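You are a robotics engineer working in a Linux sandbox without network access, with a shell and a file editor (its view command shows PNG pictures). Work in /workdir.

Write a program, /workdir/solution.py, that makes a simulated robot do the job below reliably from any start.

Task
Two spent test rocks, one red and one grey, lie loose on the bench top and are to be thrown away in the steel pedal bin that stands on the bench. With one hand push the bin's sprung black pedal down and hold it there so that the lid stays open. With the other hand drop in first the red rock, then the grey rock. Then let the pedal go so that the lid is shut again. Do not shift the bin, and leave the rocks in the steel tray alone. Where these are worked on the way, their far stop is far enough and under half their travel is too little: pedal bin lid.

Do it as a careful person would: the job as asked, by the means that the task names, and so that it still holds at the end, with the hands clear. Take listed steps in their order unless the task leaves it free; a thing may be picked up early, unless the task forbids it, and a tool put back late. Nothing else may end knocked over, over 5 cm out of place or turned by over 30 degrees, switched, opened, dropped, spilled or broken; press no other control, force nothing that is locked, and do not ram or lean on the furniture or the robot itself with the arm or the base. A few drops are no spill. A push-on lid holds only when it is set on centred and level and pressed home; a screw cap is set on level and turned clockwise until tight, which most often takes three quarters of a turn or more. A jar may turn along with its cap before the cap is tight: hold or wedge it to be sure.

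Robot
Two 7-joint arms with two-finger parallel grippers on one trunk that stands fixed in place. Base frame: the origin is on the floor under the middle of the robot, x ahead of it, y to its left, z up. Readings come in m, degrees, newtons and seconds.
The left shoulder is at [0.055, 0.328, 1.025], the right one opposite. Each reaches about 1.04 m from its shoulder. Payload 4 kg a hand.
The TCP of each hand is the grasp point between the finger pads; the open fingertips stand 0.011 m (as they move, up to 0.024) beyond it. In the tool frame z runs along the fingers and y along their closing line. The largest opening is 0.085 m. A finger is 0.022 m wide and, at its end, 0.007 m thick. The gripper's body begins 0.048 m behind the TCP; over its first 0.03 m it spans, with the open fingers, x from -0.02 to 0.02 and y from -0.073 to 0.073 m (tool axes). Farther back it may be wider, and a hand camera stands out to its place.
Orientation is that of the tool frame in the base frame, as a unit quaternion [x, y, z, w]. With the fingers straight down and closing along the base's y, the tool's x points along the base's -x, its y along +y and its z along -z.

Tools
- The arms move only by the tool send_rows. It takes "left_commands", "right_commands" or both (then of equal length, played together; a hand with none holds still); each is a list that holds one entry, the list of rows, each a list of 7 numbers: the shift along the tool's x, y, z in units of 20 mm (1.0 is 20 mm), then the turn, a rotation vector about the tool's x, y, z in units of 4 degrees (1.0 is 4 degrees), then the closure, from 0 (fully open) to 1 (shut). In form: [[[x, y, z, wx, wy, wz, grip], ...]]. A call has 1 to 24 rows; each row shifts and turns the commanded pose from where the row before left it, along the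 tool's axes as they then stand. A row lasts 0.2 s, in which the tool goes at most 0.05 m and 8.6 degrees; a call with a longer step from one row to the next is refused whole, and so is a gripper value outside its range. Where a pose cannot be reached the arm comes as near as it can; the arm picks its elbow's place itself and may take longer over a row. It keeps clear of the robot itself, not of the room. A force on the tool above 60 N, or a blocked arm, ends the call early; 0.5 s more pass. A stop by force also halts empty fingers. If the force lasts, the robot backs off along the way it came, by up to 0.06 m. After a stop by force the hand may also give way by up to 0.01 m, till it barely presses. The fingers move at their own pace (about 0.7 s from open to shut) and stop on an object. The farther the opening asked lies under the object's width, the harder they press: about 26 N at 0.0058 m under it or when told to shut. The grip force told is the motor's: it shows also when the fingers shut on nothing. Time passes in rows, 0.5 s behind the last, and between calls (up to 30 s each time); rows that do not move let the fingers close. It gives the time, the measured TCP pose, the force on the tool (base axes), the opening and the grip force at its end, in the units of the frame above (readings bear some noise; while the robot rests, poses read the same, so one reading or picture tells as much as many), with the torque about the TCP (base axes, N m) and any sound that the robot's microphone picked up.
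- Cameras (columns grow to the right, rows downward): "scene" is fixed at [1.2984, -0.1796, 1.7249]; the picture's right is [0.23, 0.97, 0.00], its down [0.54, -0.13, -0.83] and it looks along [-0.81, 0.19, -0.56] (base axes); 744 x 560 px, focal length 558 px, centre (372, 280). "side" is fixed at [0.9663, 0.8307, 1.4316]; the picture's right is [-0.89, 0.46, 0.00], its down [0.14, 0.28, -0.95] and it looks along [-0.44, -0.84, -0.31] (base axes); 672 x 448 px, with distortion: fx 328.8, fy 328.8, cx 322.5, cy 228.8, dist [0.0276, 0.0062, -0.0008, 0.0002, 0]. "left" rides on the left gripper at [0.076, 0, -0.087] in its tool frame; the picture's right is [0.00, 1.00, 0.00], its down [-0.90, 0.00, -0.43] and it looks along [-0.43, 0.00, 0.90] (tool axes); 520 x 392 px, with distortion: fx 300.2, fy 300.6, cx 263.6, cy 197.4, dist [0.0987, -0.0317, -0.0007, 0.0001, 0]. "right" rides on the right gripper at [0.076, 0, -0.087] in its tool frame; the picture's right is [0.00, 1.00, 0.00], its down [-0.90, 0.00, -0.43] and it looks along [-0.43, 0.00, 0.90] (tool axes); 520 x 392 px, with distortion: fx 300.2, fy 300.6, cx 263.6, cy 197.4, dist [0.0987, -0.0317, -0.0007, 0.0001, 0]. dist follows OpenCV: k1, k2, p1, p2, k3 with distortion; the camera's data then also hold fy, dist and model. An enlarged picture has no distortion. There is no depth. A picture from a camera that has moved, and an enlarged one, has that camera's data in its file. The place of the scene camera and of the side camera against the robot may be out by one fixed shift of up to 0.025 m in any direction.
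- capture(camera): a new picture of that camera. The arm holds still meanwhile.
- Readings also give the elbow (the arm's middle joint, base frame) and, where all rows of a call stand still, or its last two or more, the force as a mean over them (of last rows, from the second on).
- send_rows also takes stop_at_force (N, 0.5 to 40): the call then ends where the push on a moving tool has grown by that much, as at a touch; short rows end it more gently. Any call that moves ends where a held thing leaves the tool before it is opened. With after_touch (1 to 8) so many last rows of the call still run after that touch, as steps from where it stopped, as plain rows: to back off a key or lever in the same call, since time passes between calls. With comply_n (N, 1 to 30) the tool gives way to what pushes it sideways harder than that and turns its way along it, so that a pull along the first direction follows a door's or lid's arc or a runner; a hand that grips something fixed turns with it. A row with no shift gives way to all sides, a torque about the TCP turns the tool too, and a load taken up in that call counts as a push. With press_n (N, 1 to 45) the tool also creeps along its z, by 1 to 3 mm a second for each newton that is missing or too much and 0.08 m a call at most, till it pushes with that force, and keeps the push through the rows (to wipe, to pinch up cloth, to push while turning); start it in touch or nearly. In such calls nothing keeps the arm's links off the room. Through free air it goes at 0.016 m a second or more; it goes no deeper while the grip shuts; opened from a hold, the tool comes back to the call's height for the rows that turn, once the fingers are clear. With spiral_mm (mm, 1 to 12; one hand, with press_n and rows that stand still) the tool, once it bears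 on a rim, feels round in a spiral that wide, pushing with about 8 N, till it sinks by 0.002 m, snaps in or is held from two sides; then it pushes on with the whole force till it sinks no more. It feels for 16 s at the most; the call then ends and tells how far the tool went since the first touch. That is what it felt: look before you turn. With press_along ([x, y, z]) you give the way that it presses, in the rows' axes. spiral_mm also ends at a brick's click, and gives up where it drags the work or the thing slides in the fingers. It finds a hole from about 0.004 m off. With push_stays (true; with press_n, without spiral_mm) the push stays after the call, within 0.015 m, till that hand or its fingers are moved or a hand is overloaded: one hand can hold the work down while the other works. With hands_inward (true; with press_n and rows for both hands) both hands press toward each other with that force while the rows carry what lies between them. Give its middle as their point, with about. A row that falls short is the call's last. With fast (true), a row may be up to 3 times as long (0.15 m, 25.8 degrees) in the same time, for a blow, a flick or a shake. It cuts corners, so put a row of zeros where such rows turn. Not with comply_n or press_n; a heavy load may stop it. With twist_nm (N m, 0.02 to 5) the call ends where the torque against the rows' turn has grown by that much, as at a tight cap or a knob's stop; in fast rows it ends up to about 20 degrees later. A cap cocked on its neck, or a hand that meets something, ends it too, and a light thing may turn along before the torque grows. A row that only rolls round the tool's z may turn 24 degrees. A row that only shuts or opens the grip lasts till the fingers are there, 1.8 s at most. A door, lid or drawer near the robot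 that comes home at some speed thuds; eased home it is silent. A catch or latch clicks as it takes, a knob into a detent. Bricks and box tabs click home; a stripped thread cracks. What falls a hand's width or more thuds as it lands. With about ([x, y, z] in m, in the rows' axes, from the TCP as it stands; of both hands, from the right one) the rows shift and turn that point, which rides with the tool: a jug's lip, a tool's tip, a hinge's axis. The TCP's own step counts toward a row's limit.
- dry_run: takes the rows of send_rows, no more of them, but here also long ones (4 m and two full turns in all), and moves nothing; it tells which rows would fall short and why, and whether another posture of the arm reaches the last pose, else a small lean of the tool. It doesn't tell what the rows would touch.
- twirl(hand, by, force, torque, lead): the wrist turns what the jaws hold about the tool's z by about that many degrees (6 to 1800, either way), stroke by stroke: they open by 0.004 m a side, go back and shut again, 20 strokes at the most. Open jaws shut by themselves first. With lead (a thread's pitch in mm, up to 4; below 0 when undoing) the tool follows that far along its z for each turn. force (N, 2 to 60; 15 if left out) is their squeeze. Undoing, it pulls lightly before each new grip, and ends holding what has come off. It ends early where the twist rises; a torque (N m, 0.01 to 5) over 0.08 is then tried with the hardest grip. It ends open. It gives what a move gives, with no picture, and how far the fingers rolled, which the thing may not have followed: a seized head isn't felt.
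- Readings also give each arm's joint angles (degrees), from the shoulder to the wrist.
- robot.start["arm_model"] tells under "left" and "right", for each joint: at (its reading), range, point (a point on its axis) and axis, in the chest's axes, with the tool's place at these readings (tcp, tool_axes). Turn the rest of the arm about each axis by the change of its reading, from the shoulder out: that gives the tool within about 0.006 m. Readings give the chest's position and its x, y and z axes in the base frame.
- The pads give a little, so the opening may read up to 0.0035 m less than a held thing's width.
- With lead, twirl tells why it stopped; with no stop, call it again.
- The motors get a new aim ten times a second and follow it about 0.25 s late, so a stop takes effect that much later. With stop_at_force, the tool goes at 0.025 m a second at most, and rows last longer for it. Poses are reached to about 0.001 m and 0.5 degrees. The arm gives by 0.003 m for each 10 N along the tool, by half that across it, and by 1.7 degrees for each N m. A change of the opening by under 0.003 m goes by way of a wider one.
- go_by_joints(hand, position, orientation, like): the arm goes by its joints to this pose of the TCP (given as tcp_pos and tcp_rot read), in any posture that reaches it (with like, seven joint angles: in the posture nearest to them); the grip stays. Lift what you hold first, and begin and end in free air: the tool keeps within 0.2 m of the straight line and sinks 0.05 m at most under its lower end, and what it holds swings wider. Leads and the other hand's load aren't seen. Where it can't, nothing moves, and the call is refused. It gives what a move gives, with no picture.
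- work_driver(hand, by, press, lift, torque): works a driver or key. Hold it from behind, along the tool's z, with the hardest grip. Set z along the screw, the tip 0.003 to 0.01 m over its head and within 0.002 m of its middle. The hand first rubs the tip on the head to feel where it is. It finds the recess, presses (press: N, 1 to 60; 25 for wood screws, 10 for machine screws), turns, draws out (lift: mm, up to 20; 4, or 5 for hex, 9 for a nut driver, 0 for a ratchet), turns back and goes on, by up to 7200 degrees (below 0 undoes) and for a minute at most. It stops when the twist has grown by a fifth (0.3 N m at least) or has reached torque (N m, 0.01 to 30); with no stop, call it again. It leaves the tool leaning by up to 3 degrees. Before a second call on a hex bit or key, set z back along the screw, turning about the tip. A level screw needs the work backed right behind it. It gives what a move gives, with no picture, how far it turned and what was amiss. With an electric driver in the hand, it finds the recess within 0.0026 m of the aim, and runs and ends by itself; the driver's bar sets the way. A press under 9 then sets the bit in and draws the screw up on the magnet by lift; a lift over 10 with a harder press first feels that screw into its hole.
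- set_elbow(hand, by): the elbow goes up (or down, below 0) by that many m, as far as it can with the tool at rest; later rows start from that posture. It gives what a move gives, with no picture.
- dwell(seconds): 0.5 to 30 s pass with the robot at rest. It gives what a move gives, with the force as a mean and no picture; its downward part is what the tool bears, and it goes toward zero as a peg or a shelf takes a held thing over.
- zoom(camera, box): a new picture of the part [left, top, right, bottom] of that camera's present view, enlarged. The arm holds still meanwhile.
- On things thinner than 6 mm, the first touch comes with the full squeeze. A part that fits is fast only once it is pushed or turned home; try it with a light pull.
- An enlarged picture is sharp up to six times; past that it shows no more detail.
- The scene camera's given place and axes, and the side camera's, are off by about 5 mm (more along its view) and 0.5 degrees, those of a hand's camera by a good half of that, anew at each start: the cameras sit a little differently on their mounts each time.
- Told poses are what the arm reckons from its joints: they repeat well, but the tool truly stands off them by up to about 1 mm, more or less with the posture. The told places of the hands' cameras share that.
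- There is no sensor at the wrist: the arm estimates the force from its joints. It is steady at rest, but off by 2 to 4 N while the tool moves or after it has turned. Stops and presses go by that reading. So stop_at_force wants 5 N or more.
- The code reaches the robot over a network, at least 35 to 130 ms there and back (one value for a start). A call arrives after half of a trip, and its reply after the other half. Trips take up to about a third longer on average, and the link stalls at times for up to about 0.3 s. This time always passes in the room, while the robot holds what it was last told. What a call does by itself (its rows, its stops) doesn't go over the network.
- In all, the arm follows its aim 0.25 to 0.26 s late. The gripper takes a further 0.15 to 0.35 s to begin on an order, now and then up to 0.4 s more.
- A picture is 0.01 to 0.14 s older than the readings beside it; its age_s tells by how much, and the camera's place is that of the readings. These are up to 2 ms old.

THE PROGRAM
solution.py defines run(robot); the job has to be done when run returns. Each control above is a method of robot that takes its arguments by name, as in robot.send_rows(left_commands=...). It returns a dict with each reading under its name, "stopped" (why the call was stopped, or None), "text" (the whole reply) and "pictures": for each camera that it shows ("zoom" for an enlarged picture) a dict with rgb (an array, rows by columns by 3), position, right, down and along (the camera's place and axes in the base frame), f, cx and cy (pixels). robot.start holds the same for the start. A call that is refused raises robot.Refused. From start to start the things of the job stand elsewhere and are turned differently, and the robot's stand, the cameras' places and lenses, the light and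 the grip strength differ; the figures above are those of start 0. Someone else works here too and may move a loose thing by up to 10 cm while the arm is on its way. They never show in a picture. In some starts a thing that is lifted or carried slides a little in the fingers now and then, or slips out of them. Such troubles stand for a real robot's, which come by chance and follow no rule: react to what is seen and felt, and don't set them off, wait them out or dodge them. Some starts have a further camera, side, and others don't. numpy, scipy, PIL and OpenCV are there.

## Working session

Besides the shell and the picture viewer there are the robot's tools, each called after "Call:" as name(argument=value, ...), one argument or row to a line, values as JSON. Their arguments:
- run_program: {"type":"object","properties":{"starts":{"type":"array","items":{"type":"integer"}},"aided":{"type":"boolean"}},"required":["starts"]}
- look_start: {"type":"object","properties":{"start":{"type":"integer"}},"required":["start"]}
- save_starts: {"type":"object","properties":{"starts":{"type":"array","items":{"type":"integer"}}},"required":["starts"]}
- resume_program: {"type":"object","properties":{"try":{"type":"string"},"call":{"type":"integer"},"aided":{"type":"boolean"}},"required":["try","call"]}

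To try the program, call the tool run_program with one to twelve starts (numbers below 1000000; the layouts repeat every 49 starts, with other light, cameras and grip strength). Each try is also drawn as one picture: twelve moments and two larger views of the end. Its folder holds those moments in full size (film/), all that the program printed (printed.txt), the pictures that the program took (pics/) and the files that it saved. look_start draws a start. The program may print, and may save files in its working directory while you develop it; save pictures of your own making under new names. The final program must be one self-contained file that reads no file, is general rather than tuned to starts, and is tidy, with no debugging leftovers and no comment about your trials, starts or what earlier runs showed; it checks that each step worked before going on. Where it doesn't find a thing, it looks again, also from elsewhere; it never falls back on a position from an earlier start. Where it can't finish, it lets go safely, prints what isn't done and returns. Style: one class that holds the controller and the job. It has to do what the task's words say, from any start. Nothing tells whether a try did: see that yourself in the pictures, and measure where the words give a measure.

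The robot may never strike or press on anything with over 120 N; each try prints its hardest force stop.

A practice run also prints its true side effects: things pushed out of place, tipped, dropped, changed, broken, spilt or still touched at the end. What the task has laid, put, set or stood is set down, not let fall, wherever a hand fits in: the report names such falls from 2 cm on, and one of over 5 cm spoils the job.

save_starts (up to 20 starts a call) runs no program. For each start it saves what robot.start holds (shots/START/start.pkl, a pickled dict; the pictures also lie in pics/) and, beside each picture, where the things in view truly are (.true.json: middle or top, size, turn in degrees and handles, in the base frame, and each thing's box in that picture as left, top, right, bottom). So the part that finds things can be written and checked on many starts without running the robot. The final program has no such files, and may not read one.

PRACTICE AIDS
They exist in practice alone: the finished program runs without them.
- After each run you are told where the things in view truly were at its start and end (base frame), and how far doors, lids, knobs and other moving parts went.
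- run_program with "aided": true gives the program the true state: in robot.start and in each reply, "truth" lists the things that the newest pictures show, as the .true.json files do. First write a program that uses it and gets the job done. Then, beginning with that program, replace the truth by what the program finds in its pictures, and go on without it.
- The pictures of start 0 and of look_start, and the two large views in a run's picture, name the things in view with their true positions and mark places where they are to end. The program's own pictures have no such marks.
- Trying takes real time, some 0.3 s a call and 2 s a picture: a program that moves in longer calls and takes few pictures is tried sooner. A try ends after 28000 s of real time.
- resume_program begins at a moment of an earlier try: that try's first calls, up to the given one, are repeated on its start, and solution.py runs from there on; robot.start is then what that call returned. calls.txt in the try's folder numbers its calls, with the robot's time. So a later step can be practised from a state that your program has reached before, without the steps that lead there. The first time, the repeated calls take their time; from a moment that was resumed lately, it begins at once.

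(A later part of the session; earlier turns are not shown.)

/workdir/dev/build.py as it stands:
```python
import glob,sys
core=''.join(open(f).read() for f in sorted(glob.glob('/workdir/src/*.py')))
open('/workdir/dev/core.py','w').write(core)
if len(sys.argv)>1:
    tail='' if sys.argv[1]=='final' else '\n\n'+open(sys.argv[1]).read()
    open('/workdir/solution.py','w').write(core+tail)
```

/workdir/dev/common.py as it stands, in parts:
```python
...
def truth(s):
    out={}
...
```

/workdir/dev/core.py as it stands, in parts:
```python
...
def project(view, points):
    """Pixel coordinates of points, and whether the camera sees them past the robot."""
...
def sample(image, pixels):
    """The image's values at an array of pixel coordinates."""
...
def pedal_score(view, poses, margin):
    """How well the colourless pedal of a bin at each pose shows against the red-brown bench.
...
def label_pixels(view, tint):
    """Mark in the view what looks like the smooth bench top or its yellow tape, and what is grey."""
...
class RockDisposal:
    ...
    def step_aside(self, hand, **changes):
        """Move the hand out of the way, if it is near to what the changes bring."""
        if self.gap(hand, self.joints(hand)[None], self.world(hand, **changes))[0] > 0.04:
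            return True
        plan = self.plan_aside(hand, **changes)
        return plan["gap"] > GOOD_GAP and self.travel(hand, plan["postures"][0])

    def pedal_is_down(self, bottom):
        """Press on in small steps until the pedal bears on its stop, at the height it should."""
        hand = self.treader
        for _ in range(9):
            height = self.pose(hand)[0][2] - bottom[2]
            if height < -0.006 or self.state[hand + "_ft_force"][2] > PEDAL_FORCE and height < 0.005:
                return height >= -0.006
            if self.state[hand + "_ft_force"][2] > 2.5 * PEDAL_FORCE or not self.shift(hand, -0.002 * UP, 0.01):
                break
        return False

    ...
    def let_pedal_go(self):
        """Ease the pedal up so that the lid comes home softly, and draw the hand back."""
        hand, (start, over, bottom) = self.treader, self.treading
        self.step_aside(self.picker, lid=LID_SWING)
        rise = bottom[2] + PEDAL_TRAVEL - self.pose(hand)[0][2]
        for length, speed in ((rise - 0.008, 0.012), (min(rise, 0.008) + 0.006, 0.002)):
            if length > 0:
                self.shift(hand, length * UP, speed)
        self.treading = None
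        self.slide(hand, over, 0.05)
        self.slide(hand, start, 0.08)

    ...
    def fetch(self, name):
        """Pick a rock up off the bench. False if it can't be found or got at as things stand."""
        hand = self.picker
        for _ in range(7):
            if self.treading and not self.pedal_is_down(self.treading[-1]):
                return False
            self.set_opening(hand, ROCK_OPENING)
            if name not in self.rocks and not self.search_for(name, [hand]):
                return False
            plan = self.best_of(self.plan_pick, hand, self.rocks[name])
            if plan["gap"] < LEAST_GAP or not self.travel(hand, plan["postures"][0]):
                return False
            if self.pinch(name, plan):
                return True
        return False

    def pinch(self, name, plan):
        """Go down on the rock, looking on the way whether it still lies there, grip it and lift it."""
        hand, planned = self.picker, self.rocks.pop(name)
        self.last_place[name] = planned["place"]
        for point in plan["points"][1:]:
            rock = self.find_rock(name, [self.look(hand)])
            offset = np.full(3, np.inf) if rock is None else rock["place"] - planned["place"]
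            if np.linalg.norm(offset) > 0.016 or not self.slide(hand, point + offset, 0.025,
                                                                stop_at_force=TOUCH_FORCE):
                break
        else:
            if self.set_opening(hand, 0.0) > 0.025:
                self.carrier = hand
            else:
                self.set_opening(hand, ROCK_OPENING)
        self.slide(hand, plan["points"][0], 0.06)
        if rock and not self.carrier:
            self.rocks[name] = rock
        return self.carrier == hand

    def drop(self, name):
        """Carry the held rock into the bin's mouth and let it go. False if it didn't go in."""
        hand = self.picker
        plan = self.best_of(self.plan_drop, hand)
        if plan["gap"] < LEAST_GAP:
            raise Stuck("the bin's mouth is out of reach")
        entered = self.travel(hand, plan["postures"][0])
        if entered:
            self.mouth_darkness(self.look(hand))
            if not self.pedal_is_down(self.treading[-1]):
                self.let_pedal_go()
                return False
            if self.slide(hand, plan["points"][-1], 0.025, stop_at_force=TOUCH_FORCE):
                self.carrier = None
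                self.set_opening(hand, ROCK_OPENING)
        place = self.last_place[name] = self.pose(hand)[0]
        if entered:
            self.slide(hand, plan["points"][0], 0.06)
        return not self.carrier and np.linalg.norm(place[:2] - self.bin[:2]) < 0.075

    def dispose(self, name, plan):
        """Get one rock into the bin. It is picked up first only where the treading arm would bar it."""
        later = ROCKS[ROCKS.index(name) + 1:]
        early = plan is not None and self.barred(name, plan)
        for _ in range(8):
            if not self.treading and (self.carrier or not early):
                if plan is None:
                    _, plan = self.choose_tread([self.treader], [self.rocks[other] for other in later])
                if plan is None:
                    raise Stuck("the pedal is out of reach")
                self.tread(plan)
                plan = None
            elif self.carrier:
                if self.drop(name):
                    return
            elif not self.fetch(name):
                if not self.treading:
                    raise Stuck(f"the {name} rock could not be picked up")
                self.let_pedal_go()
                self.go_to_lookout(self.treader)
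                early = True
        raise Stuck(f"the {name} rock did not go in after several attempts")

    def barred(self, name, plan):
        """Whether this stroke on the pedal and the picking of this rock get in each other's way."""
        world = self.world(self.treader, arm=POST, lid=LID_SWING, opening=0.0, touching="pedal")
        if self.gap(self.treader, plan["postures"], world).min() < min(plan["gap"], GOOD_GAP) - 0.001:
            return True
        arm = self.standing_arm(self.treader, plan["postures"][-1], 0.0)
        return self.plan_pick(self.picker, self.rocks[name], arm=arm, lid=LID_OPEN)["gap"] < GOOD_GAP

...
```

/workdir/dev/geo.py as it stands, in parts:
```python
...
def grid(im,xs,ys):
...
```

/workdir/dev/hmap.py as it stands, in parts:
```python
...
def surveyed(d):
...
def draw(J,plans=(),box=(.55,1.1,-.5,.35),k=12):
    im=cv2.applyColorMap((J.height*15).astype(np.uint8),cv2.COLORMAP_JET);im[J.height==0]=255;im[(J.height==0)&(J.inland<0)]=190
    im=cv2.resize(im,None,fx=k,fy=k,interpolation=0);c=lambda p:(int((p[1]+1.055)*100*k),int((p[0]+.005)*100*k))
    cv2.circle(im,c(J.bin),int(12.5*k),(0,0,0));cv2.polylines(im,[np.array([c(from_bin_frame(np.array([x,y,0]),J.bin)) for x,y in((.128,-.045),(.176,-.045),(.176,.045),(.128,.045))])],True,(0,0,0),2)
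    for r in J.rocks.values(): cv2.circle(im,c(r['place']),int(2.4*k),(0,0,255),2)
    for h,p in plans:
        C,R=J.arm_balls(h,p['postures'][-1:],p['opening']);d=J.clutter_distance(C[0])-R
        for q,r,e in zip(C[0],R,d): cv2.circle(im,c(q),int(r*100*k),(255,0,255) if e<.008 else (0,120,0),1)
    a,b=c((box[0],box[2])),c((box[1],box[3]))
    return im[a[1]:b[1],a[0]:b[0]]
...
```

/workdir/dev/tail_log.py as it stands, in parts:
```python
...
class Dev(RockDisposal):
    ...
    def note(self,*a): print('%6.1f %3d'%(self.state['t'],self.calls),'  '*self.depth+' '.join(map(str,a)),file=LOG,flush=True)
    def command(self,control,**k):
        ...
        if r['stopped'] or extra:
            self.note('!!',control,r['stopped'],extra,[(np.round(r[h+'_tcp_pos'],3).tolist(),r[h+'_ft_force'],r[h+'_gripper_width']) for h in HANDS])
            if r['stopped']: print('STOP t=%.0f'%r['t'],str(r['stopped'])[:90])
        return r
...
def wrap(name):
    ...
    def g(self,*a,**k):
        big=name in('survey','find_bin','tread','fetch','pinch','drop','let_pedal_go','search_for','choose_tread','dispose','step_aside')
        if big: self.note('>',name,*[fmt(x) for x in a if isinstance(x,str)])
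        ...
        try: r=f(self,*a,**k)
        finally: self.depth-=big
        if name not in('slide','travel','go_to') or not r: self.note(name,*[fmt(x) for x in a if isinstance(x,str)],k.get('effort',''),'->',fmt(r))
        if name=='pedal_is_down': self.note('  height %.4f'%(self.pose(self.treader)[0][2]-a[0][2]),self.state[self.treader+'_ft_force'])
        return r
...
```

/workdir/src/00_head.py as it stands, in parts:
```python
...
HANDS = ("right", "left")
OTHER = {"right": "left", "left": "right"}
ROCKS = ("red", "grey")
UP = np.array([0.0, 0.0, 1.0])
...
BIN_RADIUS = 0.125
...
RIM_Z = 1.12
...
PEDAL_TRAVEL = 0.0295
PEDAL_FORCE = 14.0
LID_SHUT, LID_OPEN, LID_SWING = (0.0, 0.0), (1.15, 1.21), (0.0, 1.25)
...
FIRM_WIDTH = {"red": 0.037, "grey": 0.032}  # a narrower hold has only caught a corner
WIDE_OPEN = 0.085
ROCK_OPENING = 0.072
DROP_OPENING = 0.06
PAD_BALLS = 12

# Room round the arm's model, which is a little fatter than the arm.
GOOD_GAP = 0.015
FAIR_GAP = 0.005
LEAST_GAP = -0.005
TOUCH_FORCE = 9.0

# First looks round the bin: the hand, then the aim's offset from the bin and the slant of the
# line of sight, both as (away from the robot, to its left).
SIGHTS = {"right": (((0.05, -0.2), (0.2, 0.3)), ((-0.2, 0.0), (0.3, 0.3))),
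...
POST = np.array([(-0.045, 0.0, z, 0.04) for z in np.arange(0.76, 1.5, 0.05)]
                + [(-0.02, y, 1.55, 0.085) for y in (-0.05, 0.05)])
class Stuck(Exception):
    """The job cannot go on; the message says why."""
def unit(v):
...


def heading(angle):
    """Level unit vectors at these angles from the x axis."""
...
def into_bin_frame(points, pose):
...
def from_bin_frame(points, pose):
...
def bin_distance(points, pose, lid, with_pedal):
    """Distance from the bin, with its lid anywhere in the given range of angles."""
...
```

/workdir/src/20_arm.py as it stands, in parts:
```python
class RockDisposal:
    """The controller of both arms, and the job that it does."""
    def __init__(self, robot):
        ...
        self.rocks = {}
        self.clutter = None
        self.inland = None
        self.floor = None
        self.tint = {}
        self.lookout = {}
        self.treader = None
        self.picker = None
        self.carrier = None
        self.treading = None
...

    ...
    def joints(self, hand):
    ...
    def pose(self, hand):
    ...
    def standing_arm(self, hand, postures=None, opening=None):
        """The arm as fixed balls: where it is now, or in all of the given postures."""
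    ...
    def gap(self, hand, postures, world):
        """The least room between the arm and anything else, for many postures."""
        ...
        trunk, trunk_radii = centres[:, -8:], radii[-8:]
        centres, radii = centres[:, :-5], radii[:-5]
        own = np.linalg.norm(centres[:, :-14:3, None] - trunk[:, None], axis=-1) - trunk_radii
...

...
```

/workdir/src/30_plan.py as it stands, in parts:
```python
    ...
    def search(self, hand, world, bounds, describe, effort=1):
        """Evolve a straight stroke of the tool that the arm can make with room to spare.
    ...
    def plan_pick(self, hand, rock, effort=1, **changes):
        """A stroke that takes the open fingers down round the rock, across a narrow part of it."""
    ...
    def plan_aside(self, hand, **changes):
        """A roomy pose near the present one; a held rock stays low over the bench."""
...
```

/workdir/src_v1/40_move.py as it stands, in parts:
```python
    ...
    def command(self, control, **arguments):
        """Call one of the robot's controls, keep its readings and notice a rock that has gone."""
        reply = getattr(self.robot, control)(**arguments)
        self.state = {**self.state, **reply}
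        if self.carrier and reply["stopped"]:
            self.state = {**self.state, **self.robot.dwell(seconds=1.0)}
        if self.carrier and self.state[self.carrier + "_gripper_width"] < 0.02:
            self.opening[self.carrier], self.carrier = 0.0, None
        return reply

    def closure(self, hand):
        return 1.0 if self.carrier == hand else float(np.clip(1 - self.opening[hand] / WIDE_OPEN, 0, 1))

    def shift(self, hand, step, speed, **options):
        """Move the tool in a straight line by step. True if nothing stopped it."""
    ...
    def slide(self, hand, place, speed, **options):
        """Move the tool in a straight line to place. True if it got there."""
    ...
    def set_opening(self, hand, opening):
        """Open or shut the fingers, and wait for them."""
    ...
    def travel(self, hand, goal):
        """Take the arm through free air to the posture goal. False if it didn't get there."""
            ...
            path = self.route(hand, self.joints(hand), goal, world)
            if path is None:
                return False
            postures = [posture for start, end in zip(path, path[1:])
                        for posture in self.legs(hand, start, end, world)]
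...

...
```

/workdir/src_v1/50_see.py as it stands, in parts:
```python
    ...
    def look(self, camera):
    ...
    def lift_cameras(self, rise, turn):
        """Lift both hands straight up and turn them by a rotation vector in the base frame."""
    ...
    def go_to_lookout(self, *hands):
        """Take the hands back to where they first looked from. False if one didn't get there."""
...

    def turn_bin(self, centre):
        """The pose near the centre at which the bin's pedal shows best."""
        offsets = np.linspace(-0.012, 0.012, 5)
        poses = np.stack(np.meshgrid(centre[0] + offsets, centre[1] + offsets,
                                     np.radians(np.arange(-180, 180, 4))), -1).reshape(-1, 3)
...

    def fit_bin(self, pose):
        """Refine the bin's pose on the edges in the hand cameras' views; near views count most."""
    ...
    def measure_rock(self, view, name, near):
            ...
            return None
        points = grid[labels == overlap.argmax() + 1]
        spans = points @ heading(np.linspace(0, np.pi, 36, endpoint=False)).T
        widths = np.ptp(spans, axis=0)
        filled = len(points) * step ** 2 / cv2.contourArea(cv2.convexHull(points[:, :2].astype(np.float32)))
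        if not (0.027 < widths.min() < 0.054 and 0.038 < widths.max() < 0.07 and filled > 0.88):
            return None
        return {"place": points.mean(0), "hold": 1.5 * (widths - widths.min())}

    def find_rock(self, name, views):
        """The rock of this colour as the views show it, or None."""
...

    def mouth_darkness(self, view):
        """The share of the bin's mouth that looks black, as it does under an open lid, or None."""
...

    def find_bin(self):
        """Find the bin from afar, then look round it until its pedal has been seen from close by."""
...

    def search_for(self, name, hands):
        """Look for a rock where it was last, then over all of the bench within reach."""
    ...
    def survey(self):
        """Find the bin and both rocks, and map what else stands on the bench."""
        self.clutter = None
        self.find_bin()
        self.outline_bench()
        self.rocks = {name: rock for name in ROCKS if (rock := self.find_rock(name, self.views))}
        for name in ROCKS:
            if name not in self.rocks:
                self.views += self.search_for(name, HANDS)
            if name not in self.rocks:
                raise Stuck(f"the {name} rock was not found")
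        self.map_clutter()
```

View /workdir/dev/a.png

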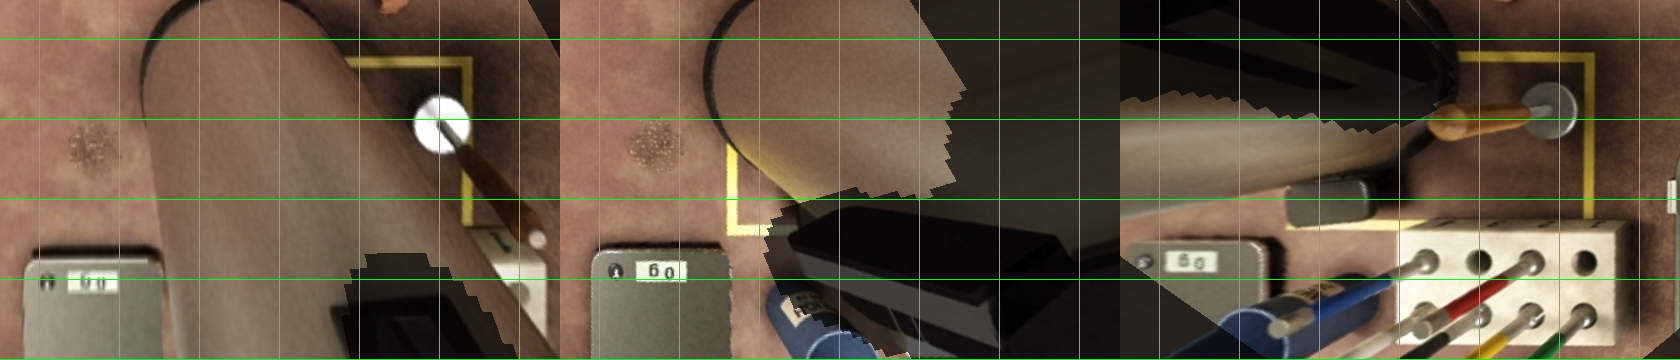

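```bash
cd /workdir && cat > src/90_job.py <<'E'
    # ---------------------------------------------------------------- the pedal

    def best_of(self, planner, *arguments, **changes):
        """The planner's best stroke, searched for harder while it is cramped but within reach."""
        plans = []
        for effort in (1, 2, 3):
            plans.append(planner(*arguments, effort=effort, **changes))
            if plans[-1]["gap"] >= GOOD_GAP or plans[-1]["cost"] > 0.5:
                break
        return min(plans, key=lambda plan: plan["cost"])

    def tread_options(self, hand, opening, rocks):
        """Strokes for this hand on the pedal, each rated with the work that it leaves to the other.

        The first takes no heed of the other arm; the second keeps out of its best postures.
        """
        other = OTHER[hand]

        def work(arm):
            return [self.best_of(self.plan_drop, other, arm=arm)] + [
                self.best_of(self.plan_pick, other, rock, arm=arm, lid=LID_OPEN, rocks=[]) for rock in rocks]

        arm = self.standing_arm(other)[-SHOULDER_BALLS:]
        for heedful in (False, True):
            if heedful:
                plans = work(self.standing_arm(hand)[-SHOULDER_BALLS:])
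                arm = self.standing_arm(other, np.vstack([plan["postures"][[0, -1]] for plan in plans]), ROCK_OPENING)
            tread = self.best_of(self.plan_tread, hand, opening, arm=arm, rocks=rocks)
            if tread["gap"] < LEAST_GAP:
                return
            plans = [tread] + work(self.standing_arm(hand, tread["postures"][-1], opening))
            needed = plans[:2] + [{"gap": max(plan["gap"], 0.0)} for plan in plans[2:]]
            yield {"hand": hand, "plan": tread, "gap": min(plan["gap"] for plan in needed),
                   "cost": sum(min(plan["cost"], 0.2) for plan in plans)}

    def choose_tread(self, hands, rocks):
        """Choose the hand and the stroke for the pedal that leave most room to drop in these rocks."""
        options = []
        for opening in (0.0, WIDE_OPEN):
            for option in (option for hand in hands for option in self.tread_options(hand, opening, rocks)):
                if option["gap"] >= LEAST_GAP:
                    options.append(option)
                if option["gap"] >= GOOD_GAP:
                    break
            if any(option["plan"]["gap"] >= FAIR_GAP for option in options):
                break
        if not options:
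            raise Stuck("the pedal and the bin's mouth can't both be reached")
        best = min(options, key=lambda option: option["cost"])
        self.treader, self.picker = best["hand"], OTHER[best["hand"]]
        return best["plan"]

    def step_aside(self, hand, **changes):
        """Move the hand out of the way, if it is near to what the changes bring."""
        if self.gap(hand, self.joints(hand)[None], self.world(hand, **changes))[0] > 0.04:
            return True
        plan = self.plan_aside(hand, **changes)
        return plan["gap"] > GOOD_GAP and self.travel(hand, plan["postures"][0])

    def keep_pedal_down(self):
        """Press on in small steps until the pedal bears on its stop, at the height it should."""
        hand = self.treader
        for _ in range(14):
            height, force = self.pose(hand)[0][2] - self.treading[-1][2], self.state[hand + "_ft_force"][2]
            if height < -0.009:
                break
            if force > PEDAL_FORCE and height < 0.005:
                return
            if force > 2.5 * PEDAL_FORCE or not self.shift(hand, -max(0.002, height / 2) * UP, 0.01):
                break
        raise Stuck("the pedal could not be held down")

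    def tread(self, plan):
        """Push the pedal down with the fingertips and hold it there."""
        hand = self.treader
        self.set_opening(hand, plan["opening"])
        way = np.vstack([np.linspace(self.joints(hand), plan["postures"][0], 4), plan["postures"][-1]])
        if not (self.step_aside(self.picker, arm=self.standing_arm(hand, way), lid=LID_SWING)
                and self.travel(hand, plan["postures"][0])):
            raise Stuck("no way to the pedal was found")
        view = self.look(hand)
        self.views.append(view)
        self.bin = self.fit_bin(self.bin)
        match, share = pedal_score(view, self.bin[None], 0.006)
        if share[0] > 0.4 and match[0] < 0.2 * share[0]:
            raise Stuck("the pedal is no longer where it was seen")
        offset = from_bin_frame(into_bin_frame(plan["points"][-1], plan["bin"]), self.bin) - plan["points"][-1]
        start, over, bottom = (point + offset for point in plan["points"])
        if not self.slide(hand, over, 0.025, stop_at_force=TOUCH_FORCE):
            self.slide(hand, start, 0.05)
            raise Stuck("the way to the pedal is blocked")
        self.treading = start, over, bottom
        self.shift(hand, bottom - over, 0.015, stop_at_force=2.2 * PEDAL_FORCE)
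        self.keep_pedal_down()

    def let_pedal_go(self):
        """Ease the pedal up so that the lid comes home softly, and draw the hand back."""
        hand, (start, over, bottom) = self.treader, self.treading
        self.step_aside(self.picker, lid=LID_SWING)
        for _ in range(8):
            rest = bottom[2] + PEDAL_TRAVEL + 0.004 - self.pose(hand)[0][2]
            if rest > 0:
                self.shift(hand, max(rest - 0.014, 0.008) * UP, 0.012 if rest > 0.022 else 0.002)
        self.treading = None
        self.slide(hand, over, 0.05)
        self.slide(hand, start, 0.08)

    # ---------------------------------------------------------------- the rocks

    def fetch(self, name):
        """Pick a rock up off the bench. False if it can't be found or got at as things stand."""
        hand = self.picker
        for attempt in range(6):
            if self.treading:
                self.keep_pedal_down()
            self.set_opening(hand, ROCK_OPENING)
            if name not in self.rocks and not self.search_for(name, [hand]):
                return False
            plan = self.best_of(self.plan_pick, hand, self.rocks[name])
            if plan["gap"] < (FAIR_GAP if self.treading else LEAST_GAP) or not self.travel(hand, plan["postures"][0]):
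                return False
            if self.pinch(name, plan, attempt):
                return True
        return False

    def pinch(self, name, plan, attempt):
        """Go down on the rock, looking on the way whether it still lies there, grip it and lift it."""
        hand, planned = self.picker, self.rocks.pop(name)
        self.last_place[name] = planned["place"]
        firm = FIRM_WIDTH[name] if attempt < 3 else 0.024
        for point in plan["points"][1:]:
            rock = self.find_rock(name, [self.look(hand)]) or (planned if attempt % 3 == 2 else None)
            offset = np.full(3, np.inf) if rock is None else rock["place"] - planned["place"]
            if np.linalg.norm(offset) > 0.016 or not self.slide(hand, point + offset, 0.025,
                                                                stop_at_force=TOUCH_FORCE):
                break
        else:
            if self.set_opening(hand, firm - 0.006) > firm:
                self.carrier, self.pickup = hand, plan
                self.set_opening(hand, 0.0)
            else:
                self.set_opening(hand, ROCK_OPENING)
        self.slide(hand, plan["points"][0], 0.06)
        if rock and not self.carrier:
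            self.rocks[name] = rock
        return self.carrier == hand

    def put_back(self):
        """Set the held rock down where it was picked up."""
        hand, plan = self.carrier, self.pickup
        if self.travel(hand, plan["postures"][0]):
            self.slide(hand, plan["points"][-1], 0.025, stop_at_force=TOUCH_FORCE)
            self.carrier = None
            self.set_opening(hand, ROCK_OPENING)
            self.slide(hand, plan["points"][0], 0.06)

    def drop(self, name):
        """Carry the held rock into the bin's mouth and let it go. False if it fell elsewhere."""
        hand = self.picker
        plan = self.best_of(self.plan_drop, hand)
        if plan["gap"] < LEAST_GAP:
            raise Stuck("the bin's mouth is out of reach")
        entered = self.travel(hand, plan["postures"][0])
        if entered:
            self.keep_pedal_down()
            if self.lid_is_open(hand, "scene") is False:
                raise Stuck("the lid did not open")
            self.slide(hand, plan["points"][-1], 0.025, stop_at_force=TOUCH_FORCE)
        place, frame = self.pose(hand)
        self.last_place[name] = place = place + 0.012 * frame[:, 2]
        off_centre = np.linalg.norm(place[:2] - self.bin[:2])
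        if entered and self.carrier and off_centre < 0.088:
            self.carrier = None
            self.set_opening(hand, DROP_OPENING)
            if not self.heard_fall:
                self.set_opening(hand, WIDE_OPEN)
        if entered:
            self.slide(hand, plan["points"][0], 0.05)
        if self.carrier or off_centre > BIN_RADIUS + 0.05:
            return False
        if self.heard_fall and off_centre < 0.088:
            return True
        self.keep_pedal_down()
        if self.search_for(name, [hand]):
            return False
        print(f"The {name} rock left the hand at the bin's mouth and is nowhere on the bench.")
        return True

    def barred(self, name, plan):
        """Whether this stroke on the pedal and the picking of this rock get in each other's way."""
        world = self.world(self.treader, arm=POST, lid=LID_SWING, opening=plan["opening"], touching="pedal")
        if self.gap(self.treader, plan["postures"], world).min() < min(plan["gap"], GOOD_GAP) - 0.001:
            return True
        arm = self.standing_arm(self.treader, plan["postures"][-1], plan["opening"])
        return self.plan_pick(self.picker, self.rocks[name], arm=arm, lid=LID_OPEN)["cost"] > 0.025

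    def dispose(self, name, plan):
        """Get one rock into the bin. It is picked up first only where the treading arm would bar it."""
        early = plan is not None and self.barred(name, plan)
        for _ in range(12):
            if not self.treading and (self.carrier or not early):
                self.tread(plan or self.choose_tread([self.treader], [self.rocks[n] for n in self.to_do[1:]]))
                plan = None
            elif self.carrier:
                if self.drop(name):
                    return
            elif not self.fetch(name):
                if not self.treading:
                    raise Stuck(f"the {name} rock could not be picked up")
                self.let_pedal_go()
                self.go_to_lookout(self.treader)
                early = True
        raise Stuck(f"the {name} rock did not go in after several attempts")

    # ---------------------------------------------------------------- the job

    def stand_down(self):
        """Let the pedal go, set down a rock that is still held, and take both hands clear."""
        if self.treading:
            self.let_pedal_go()
        if self.carrier:
            self.go_to_lookout(self.treader)
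            self.put_back()
        if self.bin is not None and not self.go_to_lookout(self.picker, self.treader):
            self.go_to_lookout(self.picker, self.treader)

    def do_job(self):
        """Survey the bench and throw the rocks away; after a setback, begin afresh with what is left."""
        self.lift_cameras(0.17, (0.0, -0.3, 0.0))
        self.lookout = {hand: self.joints(hand) for hand in HANDS}
        for _ in range(3):
            try:
                self.survey()
                plan = self.choose_tread(HANDS, [self.rocks[name] for name in self.to_do[1:]])
                while self.to_do:
                    self.dispose(self.to_do[0], plan)
                    self.to_do, plan = self.to_do[1:], None
            except (Stuck, self.robot.Refused) as reason:
                print(f"Setback: {reason}.")
            self.stand_down()
            if self.carrier or not self.to_do:
                break
        if self.to_do:
            print("Not done: not in the bin:", ", ".join(f"the {name} rock" for name in self.to_do))
        elif self.lid_is_open("scene", *HANDS):
            print("Not done: the lid has not shut.")
        else:
            print("Done: both rocks are in the bin and its lid is shut.")


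def run(robot):
    RockDisposal(robot).do_job()
E
python3 - <<'E'
def sub(f,a,b):
    s=open(f).read();assert s.count(a)==1,(f,a,s.count(a));open(f,'w').write(s.replace(a,b))
S='src/50_see.py'
s=open(S).read()
a=s.index('    def mouth_darkness');b=s.index('    def find_bin')
s=s[:a]+'''    def lid_is_open(self, *cameras):
        """Whether a camera sees the black inside of the bin; None if none is placed to tell."""
        spots = np.vstack([radius * heading(np.linspace(-1.9, 1.9, 20)) for radius in (0.03, 0.06, 0.09)])
        spots = from_bin_frame(spots + RIM_Z * UP, self.bin)
        verdict = None
        for view in map(self.look, cameras):
            pixels, seen = project(view, spots)
            seen &= bin_distance(np.linspace(view["position"], spots, 120), self.bin, LID_OPEN, False).min(0) > 0.005
            if seen.sum() > 15:
                verdict = bool(np.percentile(sample(view["light"], pixels)[seen], 20) < BLACK)
            if verdict:
                break
        return verdict

'''+s[b:]
open(S,'w').write(s)
sub(S,'''        points = grid[labels == overlap.argmax() + 1]
        spans = points @ heading(np.linspace(0, np.pi, 36, endpoint=False)).T
        widths = np.ptp(spans, axis=0)
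        filled = len(points) * step ** 2 / cv2.contourArea(cv2.convexHull(points[:, :2].astype(np.float32)))
''','''        points = grid[labels == overlap.argmax() + 1]
        filled = len(points) * step ** 2 / cv2.contourArea(cv2.convexHull(points[:, :2].astype(np.float32)))
        sight = near - view["position"]
        away, stretch = unit(sight * [1, 1, 0]), np.hypot(1, 0.55 * np.hypot(*sight[:2]) / sight[2])
        as_from_above = points - (1 - 1 / stretch) * np.outer(points @ away, away)
        widths = np.ptp(as_from_above @ heading(np.linspace(0, np.pi, 36, endpoint=False)).T, axis=0)
''')
sub(S,'''        self.rocks = {name: rock for name in ROCKS if (rock := self.find_rock(name, self.views))}
        for name in ROCKS:
''','''        self.rocks = {name: rock for name in self.to_do if (rock := self.find_rock(name, self.views))}
        for name in self.to_do:
''')
sub(S,'''        self.clutter = None
        self.find_bin()
''','''        self.find_bin()
        self.clutter = None
''')
sub(S,'\n\n\n    def turn_bin','\n\n    def turn_bin')
sub('src/00_head.py','PAD_BALLS = 12\n','PAD_BALLS = 12\nSHOULDER_BALLS = 5\n')
sub('src/00_head.py','TOUCH_FORCE = 9.0\n','\nTOUCH_FORCE = 9.0\nBLACK = np.log(40 + 12)\n')
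A='src/20_arm.py'
sub(A,'''        self.treader = None
        self.picker = None
''','''        self.to_do = ROCKS
        self.treader, self.picker = HANDS
        self.pickup = None
        self.heard_fall = False
''')
sub(A,'centres[:, :-5], radii[:-5]','centres[:, :-SHOULDER_BALLS], radii[:-SHOULDER_BALLS]')
M='src/40_move.py'
sub(M,'''        reply = getattr(self.robot, control)(**arguments)
        self.state = {**self.state, **reply}
        if self.carrier and reply["stopped"]:
            self.state = {**self.state, **self.robot.dwell(seconds=1.0)}
        if self.carrier and self.state[self.carrier + "_gripper_width"] < 0.02:
            self.opening[self.carrier], self.carrier = 0.0, None
        return reply
''','''        reply = getattr(self.robot, control)(**arguments)
        self.state = {**self.state, **reply}
        if self.carrier and reply["stopped"]:
            self.state = {**self.state, **self.robot.dwell(seconds=1.0)}
        if self.carrier and self.state[self.carrier + "_gripper_width"] < 0.02:
            self.opening[self.carrier], self.carrier = 0.0, None
        elif self.carrier:
            self.heard_fall = False
        if not self.carrier and "thud" in reply["text"] + self.state["text"]:
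            self.heard_fall = True
        return reply
''')
sub(M,'''            if path is None:
                return False
''','''            if path is None:
                continue
''')
E
sed -i "s/for n in 'survey.*'.split(): wrap(n)/for n in 'survey find_bin spot_bin fit_bin find_rock tread fetch pinch drop let_pedal_go search_for choose_tread dispose step_aside plan_tread plan_pick plan_drop plan_aside barred lid_is_open keep_pedal_down slide travel go_to set_opening stand_down put_back'.split(): wrap(n)/; s/if name=='pedal_is_down': self.note('  height %.4f'%(self.pose(self.treader)\[0\]\[2\]-a\[0\]\[2\])/if name=='keep_pedal_down': self.note('  height %.4f'%(self.pose(self.treader)[0][2]-self.treading[-1][2])/; s/'dispose','step_aside')/'dispose','step_aside','stand_down','put_back')/" dev/tail_log.py
python3 - <<'E'
f='/workdir/dev/tail_log.py';s=open(f).read()
s=s.replace("        finally: self.depth-=big\n","        except Exception as e: self.note('EXC',name,repr(e));raise\n        finally: self.depth-=big\n")
s=s.replace("        if name=='keep_pedal_down'","        if name=='fit_bin': self.note('  match',np.round(np.ravel(pedal_score(self.views[-1],r[None],0.006)),2))\n        if name=='keep_pedal_down'")
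open(f,'w').write(s)
E
cd dev && python3 build.py && cat > closet.py <<'E'
from hmap import *
for d in sorted(glob.glob('../runs/009_start*')+glob.glob('../runs/010_start*')):
    J=surveyed(d);L=open(d+'/log.txt').read().split('\n');T=truth(int(d.split('start')[1])%49);o=[]
    for i,l in enumerate(L):
        m=re.search(r'look (\w+) #(\d+)',l)
        if not m: continue
        v=J.all[int(m[2])];n=L[i+1]
        if m[1] in HANDS: label_pixels(v,J.tint[m[1]])
        if 'find_rock' in n:
            name='red' if 'red' in n else 'grey';r=J.find_rock(name,[v]);c=np.array(T[name]['centre'])
            o.append('%s#%s e%.0f:%s'%(name[0],m[2],np.degrees(np.arcsin(unit(v['position']-c)[2])),'NONE' if r is None else '%.0f'%(1000*np.linalg.norm((r['place']-c)[:2]))))
        if 'mouth_dark' in n:
            J.look=lambda c:v;o.append('%s#%s:%s'%(m[1],m[2],J.lid_is_open('x')))
        if 'fit_bin' in n and int(m[2])>=len(J.views)+2 and 'tread' in ''.join(L[:i]):
            o.append('ped %s'%np.round(np.ravel(pedal_score(v,J.fit_bin(J.bin)[None],.006)),2))
    print(d[8:],' '.join(o),flush=True)
E
export OMP_NUM_THREADS=1 OPENBLAS_NUM_THREADS=1; time python3 closet.py
```

```text
009_start0 ped [1. 1.] r#11 e65:2 r#12 e58:1 g#15 e81:5 g#16 e75:6
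009_start1 ped [1. 1.] r#11 e73:4 r#12 e67:4 g#15 e65:2 g#16 e59:2
009_start3 ped [1. 1.] r#11 e82:4 r#12 e75:3 r#13 e83:5 r#14 e77:6 g#17 e86:4 g#18 e86:4
009_start5 r#10 e73:4 r#11 e66:4 ped [0.89 1.  ] g#15 e66:3 g#16 e60:3
010_start12 ped [0.95 1.  ] r#11 e56:2 r#12 e48:3 left#13:True g#14 e31:8 g#15 e26:11 left#16:True scene#17:False right#18:False
010_start19 scene#10:False
010_start21 ped [0.96 1.  ] r#11 e56:2 r#12 e50:2 r#13 e59:7 r#14 e52:7 left#15:True g#16 e61:2 g#17 e55:2 left#18:True scene#19:False right#20:False
010_start23 ped [0.99 1.  ] r#11 e51:4 r#12 e44:4 left#13:True g#14 e88:1 g#15 e83:0 left#16:True scene#17:False right#18:False
010_start24 ped [0.79 1.  ] r#11 e75:3 r#12 e81:3 left#13:True g#14 e74:4 g#15 e68:4 left#16:True scene#17:False right#18:False
010_start25 ped [0.98 1.  ] r#11 e63:1 r#12 e55:3 left#13:True g#14 e74:3 g#15 e67:3 left#16:True scene#17:False right#18:None
010_start26 r#10 e40:3 r#11 e34:4 r#12 e40:10 r#13 e35:10 r#14 e38:8 r#15 e31:6 r#16 e38:39 scene#17:False right#18:None
010_start29 ped [0.98 1.  ] r#11 e64:3 r#12 e57:4 left#13:True g#14 e64:3 g#15 e58:3 left#16:True scene#17:False right#18:None
010_start30 ped [0.65 1.  ] ped [0.64 1.  ] ped [0.6 1. ] r#13 e45:5 r#14 e37:4 left#15:True g#16 e82:5 g#17 e75:4 left#18:True scene#19:False right#20:None
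010_start34 ped [0.83 1.  ] r#11 e26:1 r#12 e70:2 r#13 e26:1 r#14 e69:1 r#15 e26:1 r#16 e70:2 r#17 e26:1 r#18 e69:1 r#19 e26:1 r#20 e69:1 r#21 e26:1 r#22 e71:2 r#23 e26:1 r#24 e70:2 r#25 e68:3 r#26 e60:3 ped [0.81 1.  ] left#28:True g#29 e88:2 g#30 e82:2 left#31:True scene#32:False right#33:None
010_start35 scene#10:False
010_start4 ped [0.89 0.89] r#11 e83:3 r#12 e84:3 left#13:True g#14 e85:3 g#15 e81:4 left#16:None scene#17:False right#18:None
real	1m37.262s
user	1m34.654s
sys	0m2.094s
```

```bash
cd /workdir && python3 dev/build.py dev/tail_log.py && python3 -c "import ast;ast.parse(open('solution.py').read())"
```

```text
(no output)
```

Call:
run_program(
  starts=[19,26,30,34,2,6,7,8,9,10,11,13],
)

```text
start 19: the program ran to its end; ended at 259 s after 138 calls; force stops 0; side effects: none; picture: runs/011_start19/film.png
truly, at the start (base frame, m): pedal bin lid middle [0.679, -0.281, 1.138], turned to -0.0 degrees (shut 0.0, open 94.0); test rock middle [0.497, 0.195, 0.789], turned 175.0 degrees; pedal bin middle [0.678, -0.28, 0.947], turned 45.0 degrees; test rock middle [0.619, 0.303, 0.789], turned -26.0 degrees
truly, at the end (base frame, m): pedal bin lid middle [0.679, -0.281, 1.138], turned to -0.0 degrees (shut 0.0, open 94.0); test rock middle [0.657, -0.194, 0.807], turned 97.0 degrees; pedal bin middle [0.679, -0.28, 0.947], turned 45.0 degrees; test rock middle [0.656, -0.373, 0.821], turned -155.0 degrees
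truly, parts that move: pedal bin lid turns from 0 (shut) to 94 (open) degrees: -0 at the start, -0 to 68.2 on the way, -0 at the end; pedal turns from 0 (shut) to 6 (open) degrees: -0 at the start, -0 to 6.5 on the way, -0 at the end; bench scale tare button slides from 0 (shut) to 2 (open) mm: -0 at the start, -0 to -0 on the way, -0 at the end
Done: both rocks are in the bin and its lid is shut.

start 26: the program ran to its end; ended at 200 s after 109 calls; force stops 0; side effects: none; picture: runs/011_start26/film.png
truly, at the start (base frame, m): pedal bin lid middle [0.689, -0.224, 1.138], turned to -0.0 degrees (shut 0.0, open 94.0); test rock middle [0.861, 0.056, 0.789], turned 93.0 degrees; pedal bin middle [0.689, -0.225, 0.947], turned 147.0 degrees; test rock middle [0.813, 0.269, 0.789], turned -169.0 degrees
truly, at the end (base frame, m): pedal bin lid middle [0.69, -0.224, 1.138], turned to -0.0 degrees (shut 0.0, open 94.0); test rock middle [0.734, -0.301, 0.813], turned 87.0 degrees; pedal bin middle [0.689, -0.225, 0.947], turned 147.0 degrees; test rock middle [0.673, -0.31, 0.812], turned 1.0 degrees
truly, parts that move: pedal bin lid turns from 0 (shut) to 94 (open) degrees: -0 at the start, -0 to 68.2 on the way, -0 at the end; bench scale tare button slides from 0 (shut) to 2 (open) mm: -0 at the start, -0 to -0 on the way, -0 at the end; pedal turns from 0 (shut) to 6 (open) degrees: -0 at the start, -0 to 6.5 on the way, -0 at the end
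Done: both rocks are in the bin and its lid is shut.

start 30: the program ran to its end; ended at 245 s after 127 calls; force stops 0; side effects: none; picture: runs/011_start30/film.png
truly, at the start (base frame, m): pedal bin lid middle [0.683, -0.15, 1.138], turned to -0.0 degrees (shut 0.0, open 94.0); test rock middle [0.464, 0.202, 0.789], turned 164.0 degrees; pedal bin middle [0.682, -0.151, 0.947], turned 120.0 degrees; test rock middle [0.516, 0.35, 0.789], turned 105.0 degrees
truly, at the end (base frame, m): pedal bin lid middle [0.683, -0.15, 1.138], turned to -0.0 degrees (shut 0.0, open 94.0); test rock middle [0.71, -0.075, 0.807], turned -133.0 degrees; pedal bin middle [0.682, -0.151, 0.947], turned 120.0 degrees; test rock middle [0.724, -0.217, 0.813], turned -71.0 degrees
truly, parts that move: pedal bin lid turns from 0 (shut) to 94 (open) degrees: -0 at the start, -0 to 68.2 on the way, -0 at the end; pedal turns from 0 (shut) to 6 (open) degrees: -0 at the start, -0 to 6.5 on the way, -0 at the end
Done: both rocks are in the bin and its lid is shut.

start 34: the program ran to its end; ended at 213 s after 113 calls; force stops 0; side effects: none; picture: runs/011_start34/film.png
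truly, at the start (base frame, m): pedal bin lid middle [0.641, -0.229, 1.138], turned to -0.0 degrees (shut 0.0, open 94.0); test rock middle [0.535, 0.142, 0.789], turned -115.0 degrees; pedal bin middle [0.64, -0.23, 0.947], turned 119.0 degrees; test rock middle [0.609, 0.261, 0.789], turned -59.0 degrees
truly, at the end (base frame, m): pedal bin lid middle [0.641, -0.229, 1.138], turned to -0.0 degrees (shut 0.0, open 94.0); test rock middle [0.653, -0.298, 0.813], turned 178.0 degrees; pedal bin middle [0.64, -0.23, 0.947], turned 119.0 degrees; test rock middle [0.703, -0.279, 0.813], turned -64.0 degrees
truly, parts that move: pedal bin lid turns from 0 (shut) to 94 (open) degrees: -0 at the start, -0 to 68.2 on the way, -0 at the end; pedal turns from 0 (shut) to 6 (open) degrees: -0 at the start, -0 to 6.5 on the way, -0 at the end; bench scale tare button slides from 0 (shut) to 2 (open) mm: -0 at the start, -0 to -0 on the way, -0 at the end
Done: both rocks are in the bin and its lid is shut.

start 2: the program ran to its end; ended at 237 s after 134 calls; force stops 0; side effects: none; picture: runs/011_start2/film.png
truly, at the start (base frame, m): pedal bin lid middle [0.646, -0.196, 1.138], turned to -0.0 degrees (shut 0.0, open 94.0); test rock middle [0.481, 0.119, 0.789], turned 46.0 degrees; pedal bin middle [0.646, -0.197, 0.947], turned 169.0 degrees; test rock middle [0.563, 0.305, 0.789], turned 34.0 degrees; soil tamper middle [0.62, 0.18, 0.842], turned -90.0 degrees
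truly, at the end (base frame, m): pedal bin lid middle [0.647, -0.196, 1.138], turned to -0.0 degrees (shut 0.0, open 94.0); test rock middle [0.679, -0.282, 0.807], turned -115.0 degrees; pedal bin middle [0.646, -0.197, 0.947], turned 169.0 degrees; test rock middle [0.699, -0.235, 0.813], turned -22.0 degrees
truly, parts that move: pedal bin lid turns from 0 (shut) to 94 (open) degrees: -0 at the start, -0 to 68.2 on the way, -0 at the end; pedal turns from 0 (shut) to 6 (open) degrees: -0 at the start, -0 to 6.5 on the way, -0 at the end; bench scale tare button slides from 0 (shut) to 2 (open) mm: -0 at the start, -0 to -0 on the way, -0 at the end
Done: both rocks are in the bin and its lid is shut.

start 6: the program ran to its end; ended at 229 s after 126 calls; force stops 0; side effects: none; picture: runs/011_start6/film.png
truly, at the start (base frame, m): pedal bin lid middle [0.729, -0.051, 1.138], turned to -0.0 degrees (shut 0.0, open 94.0); test rock middle [0.555, 0.079, 0.789], turned 36.0 degrees; pedal bin middle [0.729, -0.05, 0.947], turned 0.0 degrees; test rock middle [0.466, 0.332, 0.789], turned -69.0 degrees
truly, at the end (base frame, m): pedal bin lid middle [0.729, -0.051, 1.138], turned to -0.0 degrees (shut 0.0, open 94.0); test rock middle [0.664, -0.115, 0.807], turned -168.0 degrees; pedal bin middle [0.729, -0.05, 0.947], turned 0.0 degrees; test rock middle [0.67, -0.061, 0.816], turned 6.0 degrees
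truly, parts that move: pedal bin lid turns from 0 (shut) to 94 (open) degrees: -0 at the start, -0 to 68.2 on the way, -0 at the end; pedal turns from 0 (shut) to 6 (open) degrees: -0 at the start, -0 to 6.5 on the way, -0 at the end; bench scale tare button slides from 0 (shut) to 2 (open) mm: -0 at the start, -0 to -0 on the way, -0 at the end
Done: both rocks are in the bin and its lid is shut.

start 7: the program ran to its end; ended at 237 s after 128 calls; force stops 0; side effects: none; picture: runs/011_start7/film.png
truly, at the start (base frame, m): pedal bin lid middle [0.713, -0.007, 1.138], turned to -0.0 degrees (shut 0.0, open 94.0); test rock middle [0.524, 0.206, 0.789], turned 107.0 degrees; pedal bin middle [0.714, -0.007, 0.947], turned -94.0 degrees; test rock middle [0.622, 0.403, 0.789], turned 126.0 degrees
truly, at the end (base frame, m): pedal bin lid middle [0.713, -0.007, 1.138], turned to -0.0 degrees (shut 0.0, open 94.0); test rock middle [0.786, -0.021, 0.813], turned -24.0 degrees; pedal bin middle [0.714, -0.007, 0.947], turned -94.0 degrees; test rock middle [0.64, 0.017, 0.818], turned -132.0 degrees
truly, parts that move: pedal bin lid turns from 0 (shut) to 94 (open) degrees: -0 at the start, -0 to 68.2 on the way, -0 at the end; pedal turns from 0 (shut) to 6 (open) degrees: -0 at the start, -0 to 6.5 on the way, -0 at the end
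Done: both rocks are in the bin and its lid is shut.

start 8: the program ran to its end; ended at 209 s after 119 calls; force stops 0; side effects: none; picture: runs/011_start8/film.png
truly, at the start (base frame, m): pedal bin lid middle [0.713, -0.133, 1.138], turned to -0.0 degrees (shut 0.0, open 94.0); test rock middle [0.457, 0.264, 0.789], turned -175.0 degrees; pedal bin middle [0.714, -0.133, 0.947], turned -94.0 degrees; test rock middle [0.58, 0.512, 0.789], turned -51.0 degrees; pedal middle [0.564, -0.124, 0.814], turned to -0.0 degrees (shut 0.0, open 6.0)
truly, at the end (base frame, m): pedal bin lid middle [0.713, -0.133, 1.138], turned to -0.0 degrees (shut 0.0, open 94.0); test rock middle [0.793, -0.088, 0.813], turned 115.0 degrees; pedal bin middle [0.714, -0.133, 0.947], turned -94.0 degrees; test rock middle [0.701, -0.08, 0.82], turned -120.0 degrees
truly, parts that move: pedal bin lid turns from 0 (shut) to 94 (open) degrees: -0 at the start, -0 to 68.2 on the way, -0 at the end; pedal turns from 0 (shut) to 6 (open) degrees: -0 at the start, -0 to 6.5 on the way, -0 at the end
Done: both rocks are in the bin and its lid is shut.

start 9: the program ran to its end; ended at 194 s after 108 calls; force stops 0; side effects: none; picture: runs/011_start9/film.png
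truly, at the start (base frame, m): pedal bin lid middle [0.672, -0.192, 1.138], turned to -0.0 degrees (shut 0.0, open 94.0); test rock middle [0.622, 0.032, 0.789], turned 4.0 degrees; pedal bin middle [0.673, -0.192, 0.947], turned -96.0 degrees; test rock middle [0.579, 0.384, 0.789], turned 60.0 degrees; pedal middle [0.524, -0.175, 0.814], turned to -0.0 degrees (shut 0.0, open 6.0)
truly, at the end (base frame, m): pedal bin lid middle [0.672, -0.192, 1.138], turned to -0.0 degrees (shut 0.0, open 94.0); test rock middle [0.643, -0.181, 0.813], turned -51.0 degrees; pedal bin middle [0.673, -0.192, 0.947], turned -96.0 degrees; test rock middle [0.697, -0.258, 0.82], turned -22.0 degrees
truly, parts that move: pedal bin lid turns from 0 (shut) to 94 (open) degrees: -0 at the start, -0 to 68.2 on the way, -0 at the end; pedal turns from 0 (shut) to 6 (open) degrees: -0 at the start, -0 to 6.5 on the way, -0 at the end
Done: both rocks are in the bin and its lid is shut.

start 10: the program ran to its end; ended at 207 s after 125 calls; force stops 0; side effects: none; picture: runs/011_start10/film.png
truly, at the start (base frame, m): pedal bin lid middle [0.673, -0.255, 1.138], turned to -0.0 degrees (shut 0.0, open 94.0); test rock middle [0.428, 0.092, 0.789], turned -80.0 degrees; pedal bin middle [0.674, -0.255, 0.947], turned -75.0 degrees; test rock middle [0.554, 0.257, 0.789], turned 16.0 degrees; pedal middle [0.529, -0.294, 0.814], turned to -0.0 degrees (shut 0.0, open 6.0); soil tamper middle [0.593, 0.13, 0.842], turned -90.0 degrees
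truly, at the end (base frame, m): pedal bin lid middle [0.673, -0.255, 1.138], turned to -0.0 degrees (shut 0.0, open 94.0); test rock middle [0.692, -0.217, 0.819], turned -120.0 degrees; pedal bin middle [0.674, -0.255, 0.947], turned -75.0 degrees; test rock middle [0.596, -0.28, 0.812], turned -21.0 degrees
truly, parts that move: pedal bin lid turns from 0 (shut) to 94 (open) degrees: -0 at the start, -0 to 68.2 on the way, -0 at the end; pedal turns from 0 (shut) to 6 (open) degrees: -0 at the start, -0 to 6.5 on the way, -0 at the end; bench scale tare button slides from 0 (shut) to 2 (open) mm: -0 at the start, -0 to -0 on the way, -0 at the end
Done: both rocks are in the bin and its lid is shut.

start 11: the program ran to its end; ended at 231 s after 135 calls; force stops 0; side effects: none; picture: runs/011_start11/film.png
truly, at the start (base frame, m): pedal bin lid middle [0.72, -0.28, 1.138], turned to -0.0 degrees (shut 0.0, open 94.0); test rock middle [0.682, -0.059, 0.789], turned -162.0 degrees; pedal bin middle [0.72, -0.279, 0.947], turned 0.0 degrees; test rock middle [0.697, 0.202, 0.789], turned -177.0 degrees
truly, at the end (base frame, m): pedal bin lid middle [0.72, -0.28, 1.138], turned to -0.0 degrees (shut 0.0, open 94.0); test rock middle [0.805, -0.25, 0.819], turned -159.0 degrees; pedal bin middle [0.72, -0.279, 0.947], turned 0.0 degrees; test rock middle [0.698, -0.368, 0.82], turned -77.0 degrees
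truly, parts that move: pedal bin lid turns from 0 (shut) to 94 (open) degrees: -0 at the start, -0 to 68.2 on the way, -0 at the end; pedal turns from 0 (shut) to 6 (open) degrees: -0 at the start, -0 to 6.5 on the way, -0 at the end; bench scale tare button slides from 0 (shut) to 2 (open) mm: -0 at the start, -0 to -0 on the way, -0 at the end
Done: both rocks are in the bin and its lid is shut.

start 13: the program ran to its end; ended at 817 s after 519 calls; force stops 0; side effects: none; picture: runs/011_start13/film.png
truly, at the start (base frame, m): pedal bin lid middle [0.638, -0.207, 1.138], turned to -0.0 degrees (shut 0.0, open 94.0); test rock middle [0.383, -0.076, 0.789], turned 160.0 degrees; pedal bin middle [0.638, -0.206, 0.947], turned -7.0 degrees; test rock middle [0.578, 0.159, 0.789], turned 49.0 degrees; pedal middle [0.618, -0.355, 0.814], turned to -0.0 degrees (shut 0.0, open 6.0)
truly, at the end (base frame, m): pedal bin lid middle [0.639, -0.207, 1.138], turned to -0.0 degrees (shut 0.0, open 94.0); pedal bin middle [0.639, -0.206, 0.947], turned -7.0 degrees; test rock middle [0.734, 0.098, 0.792], turned -47.0 degrees
truly, parts that move: pedal bin lid turns from 0 (shut) to 94 (open) degrees: -0 at the start, -0 to 68.2 on the way, -0 at the end; pedal turns from 0 (shut) to 6 (open) degrees: -0 at the start, -0 to 6.5 on the way, -0 at the end; bench scale tare button slides from 0 (shut) to 2 (open) mm: -0 at the start, -0 to -0 on the way, -0 at the end
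STOP t=149 stopped (left hand): the held thing left the tool; the commanded pose is now the measured 
Setback: the grey rock could not be picked up.
Setback: the grey rock could not be picked up.
Setback: the grey rock could not be picked up.
Not done: not in the bin: the grey rock
```

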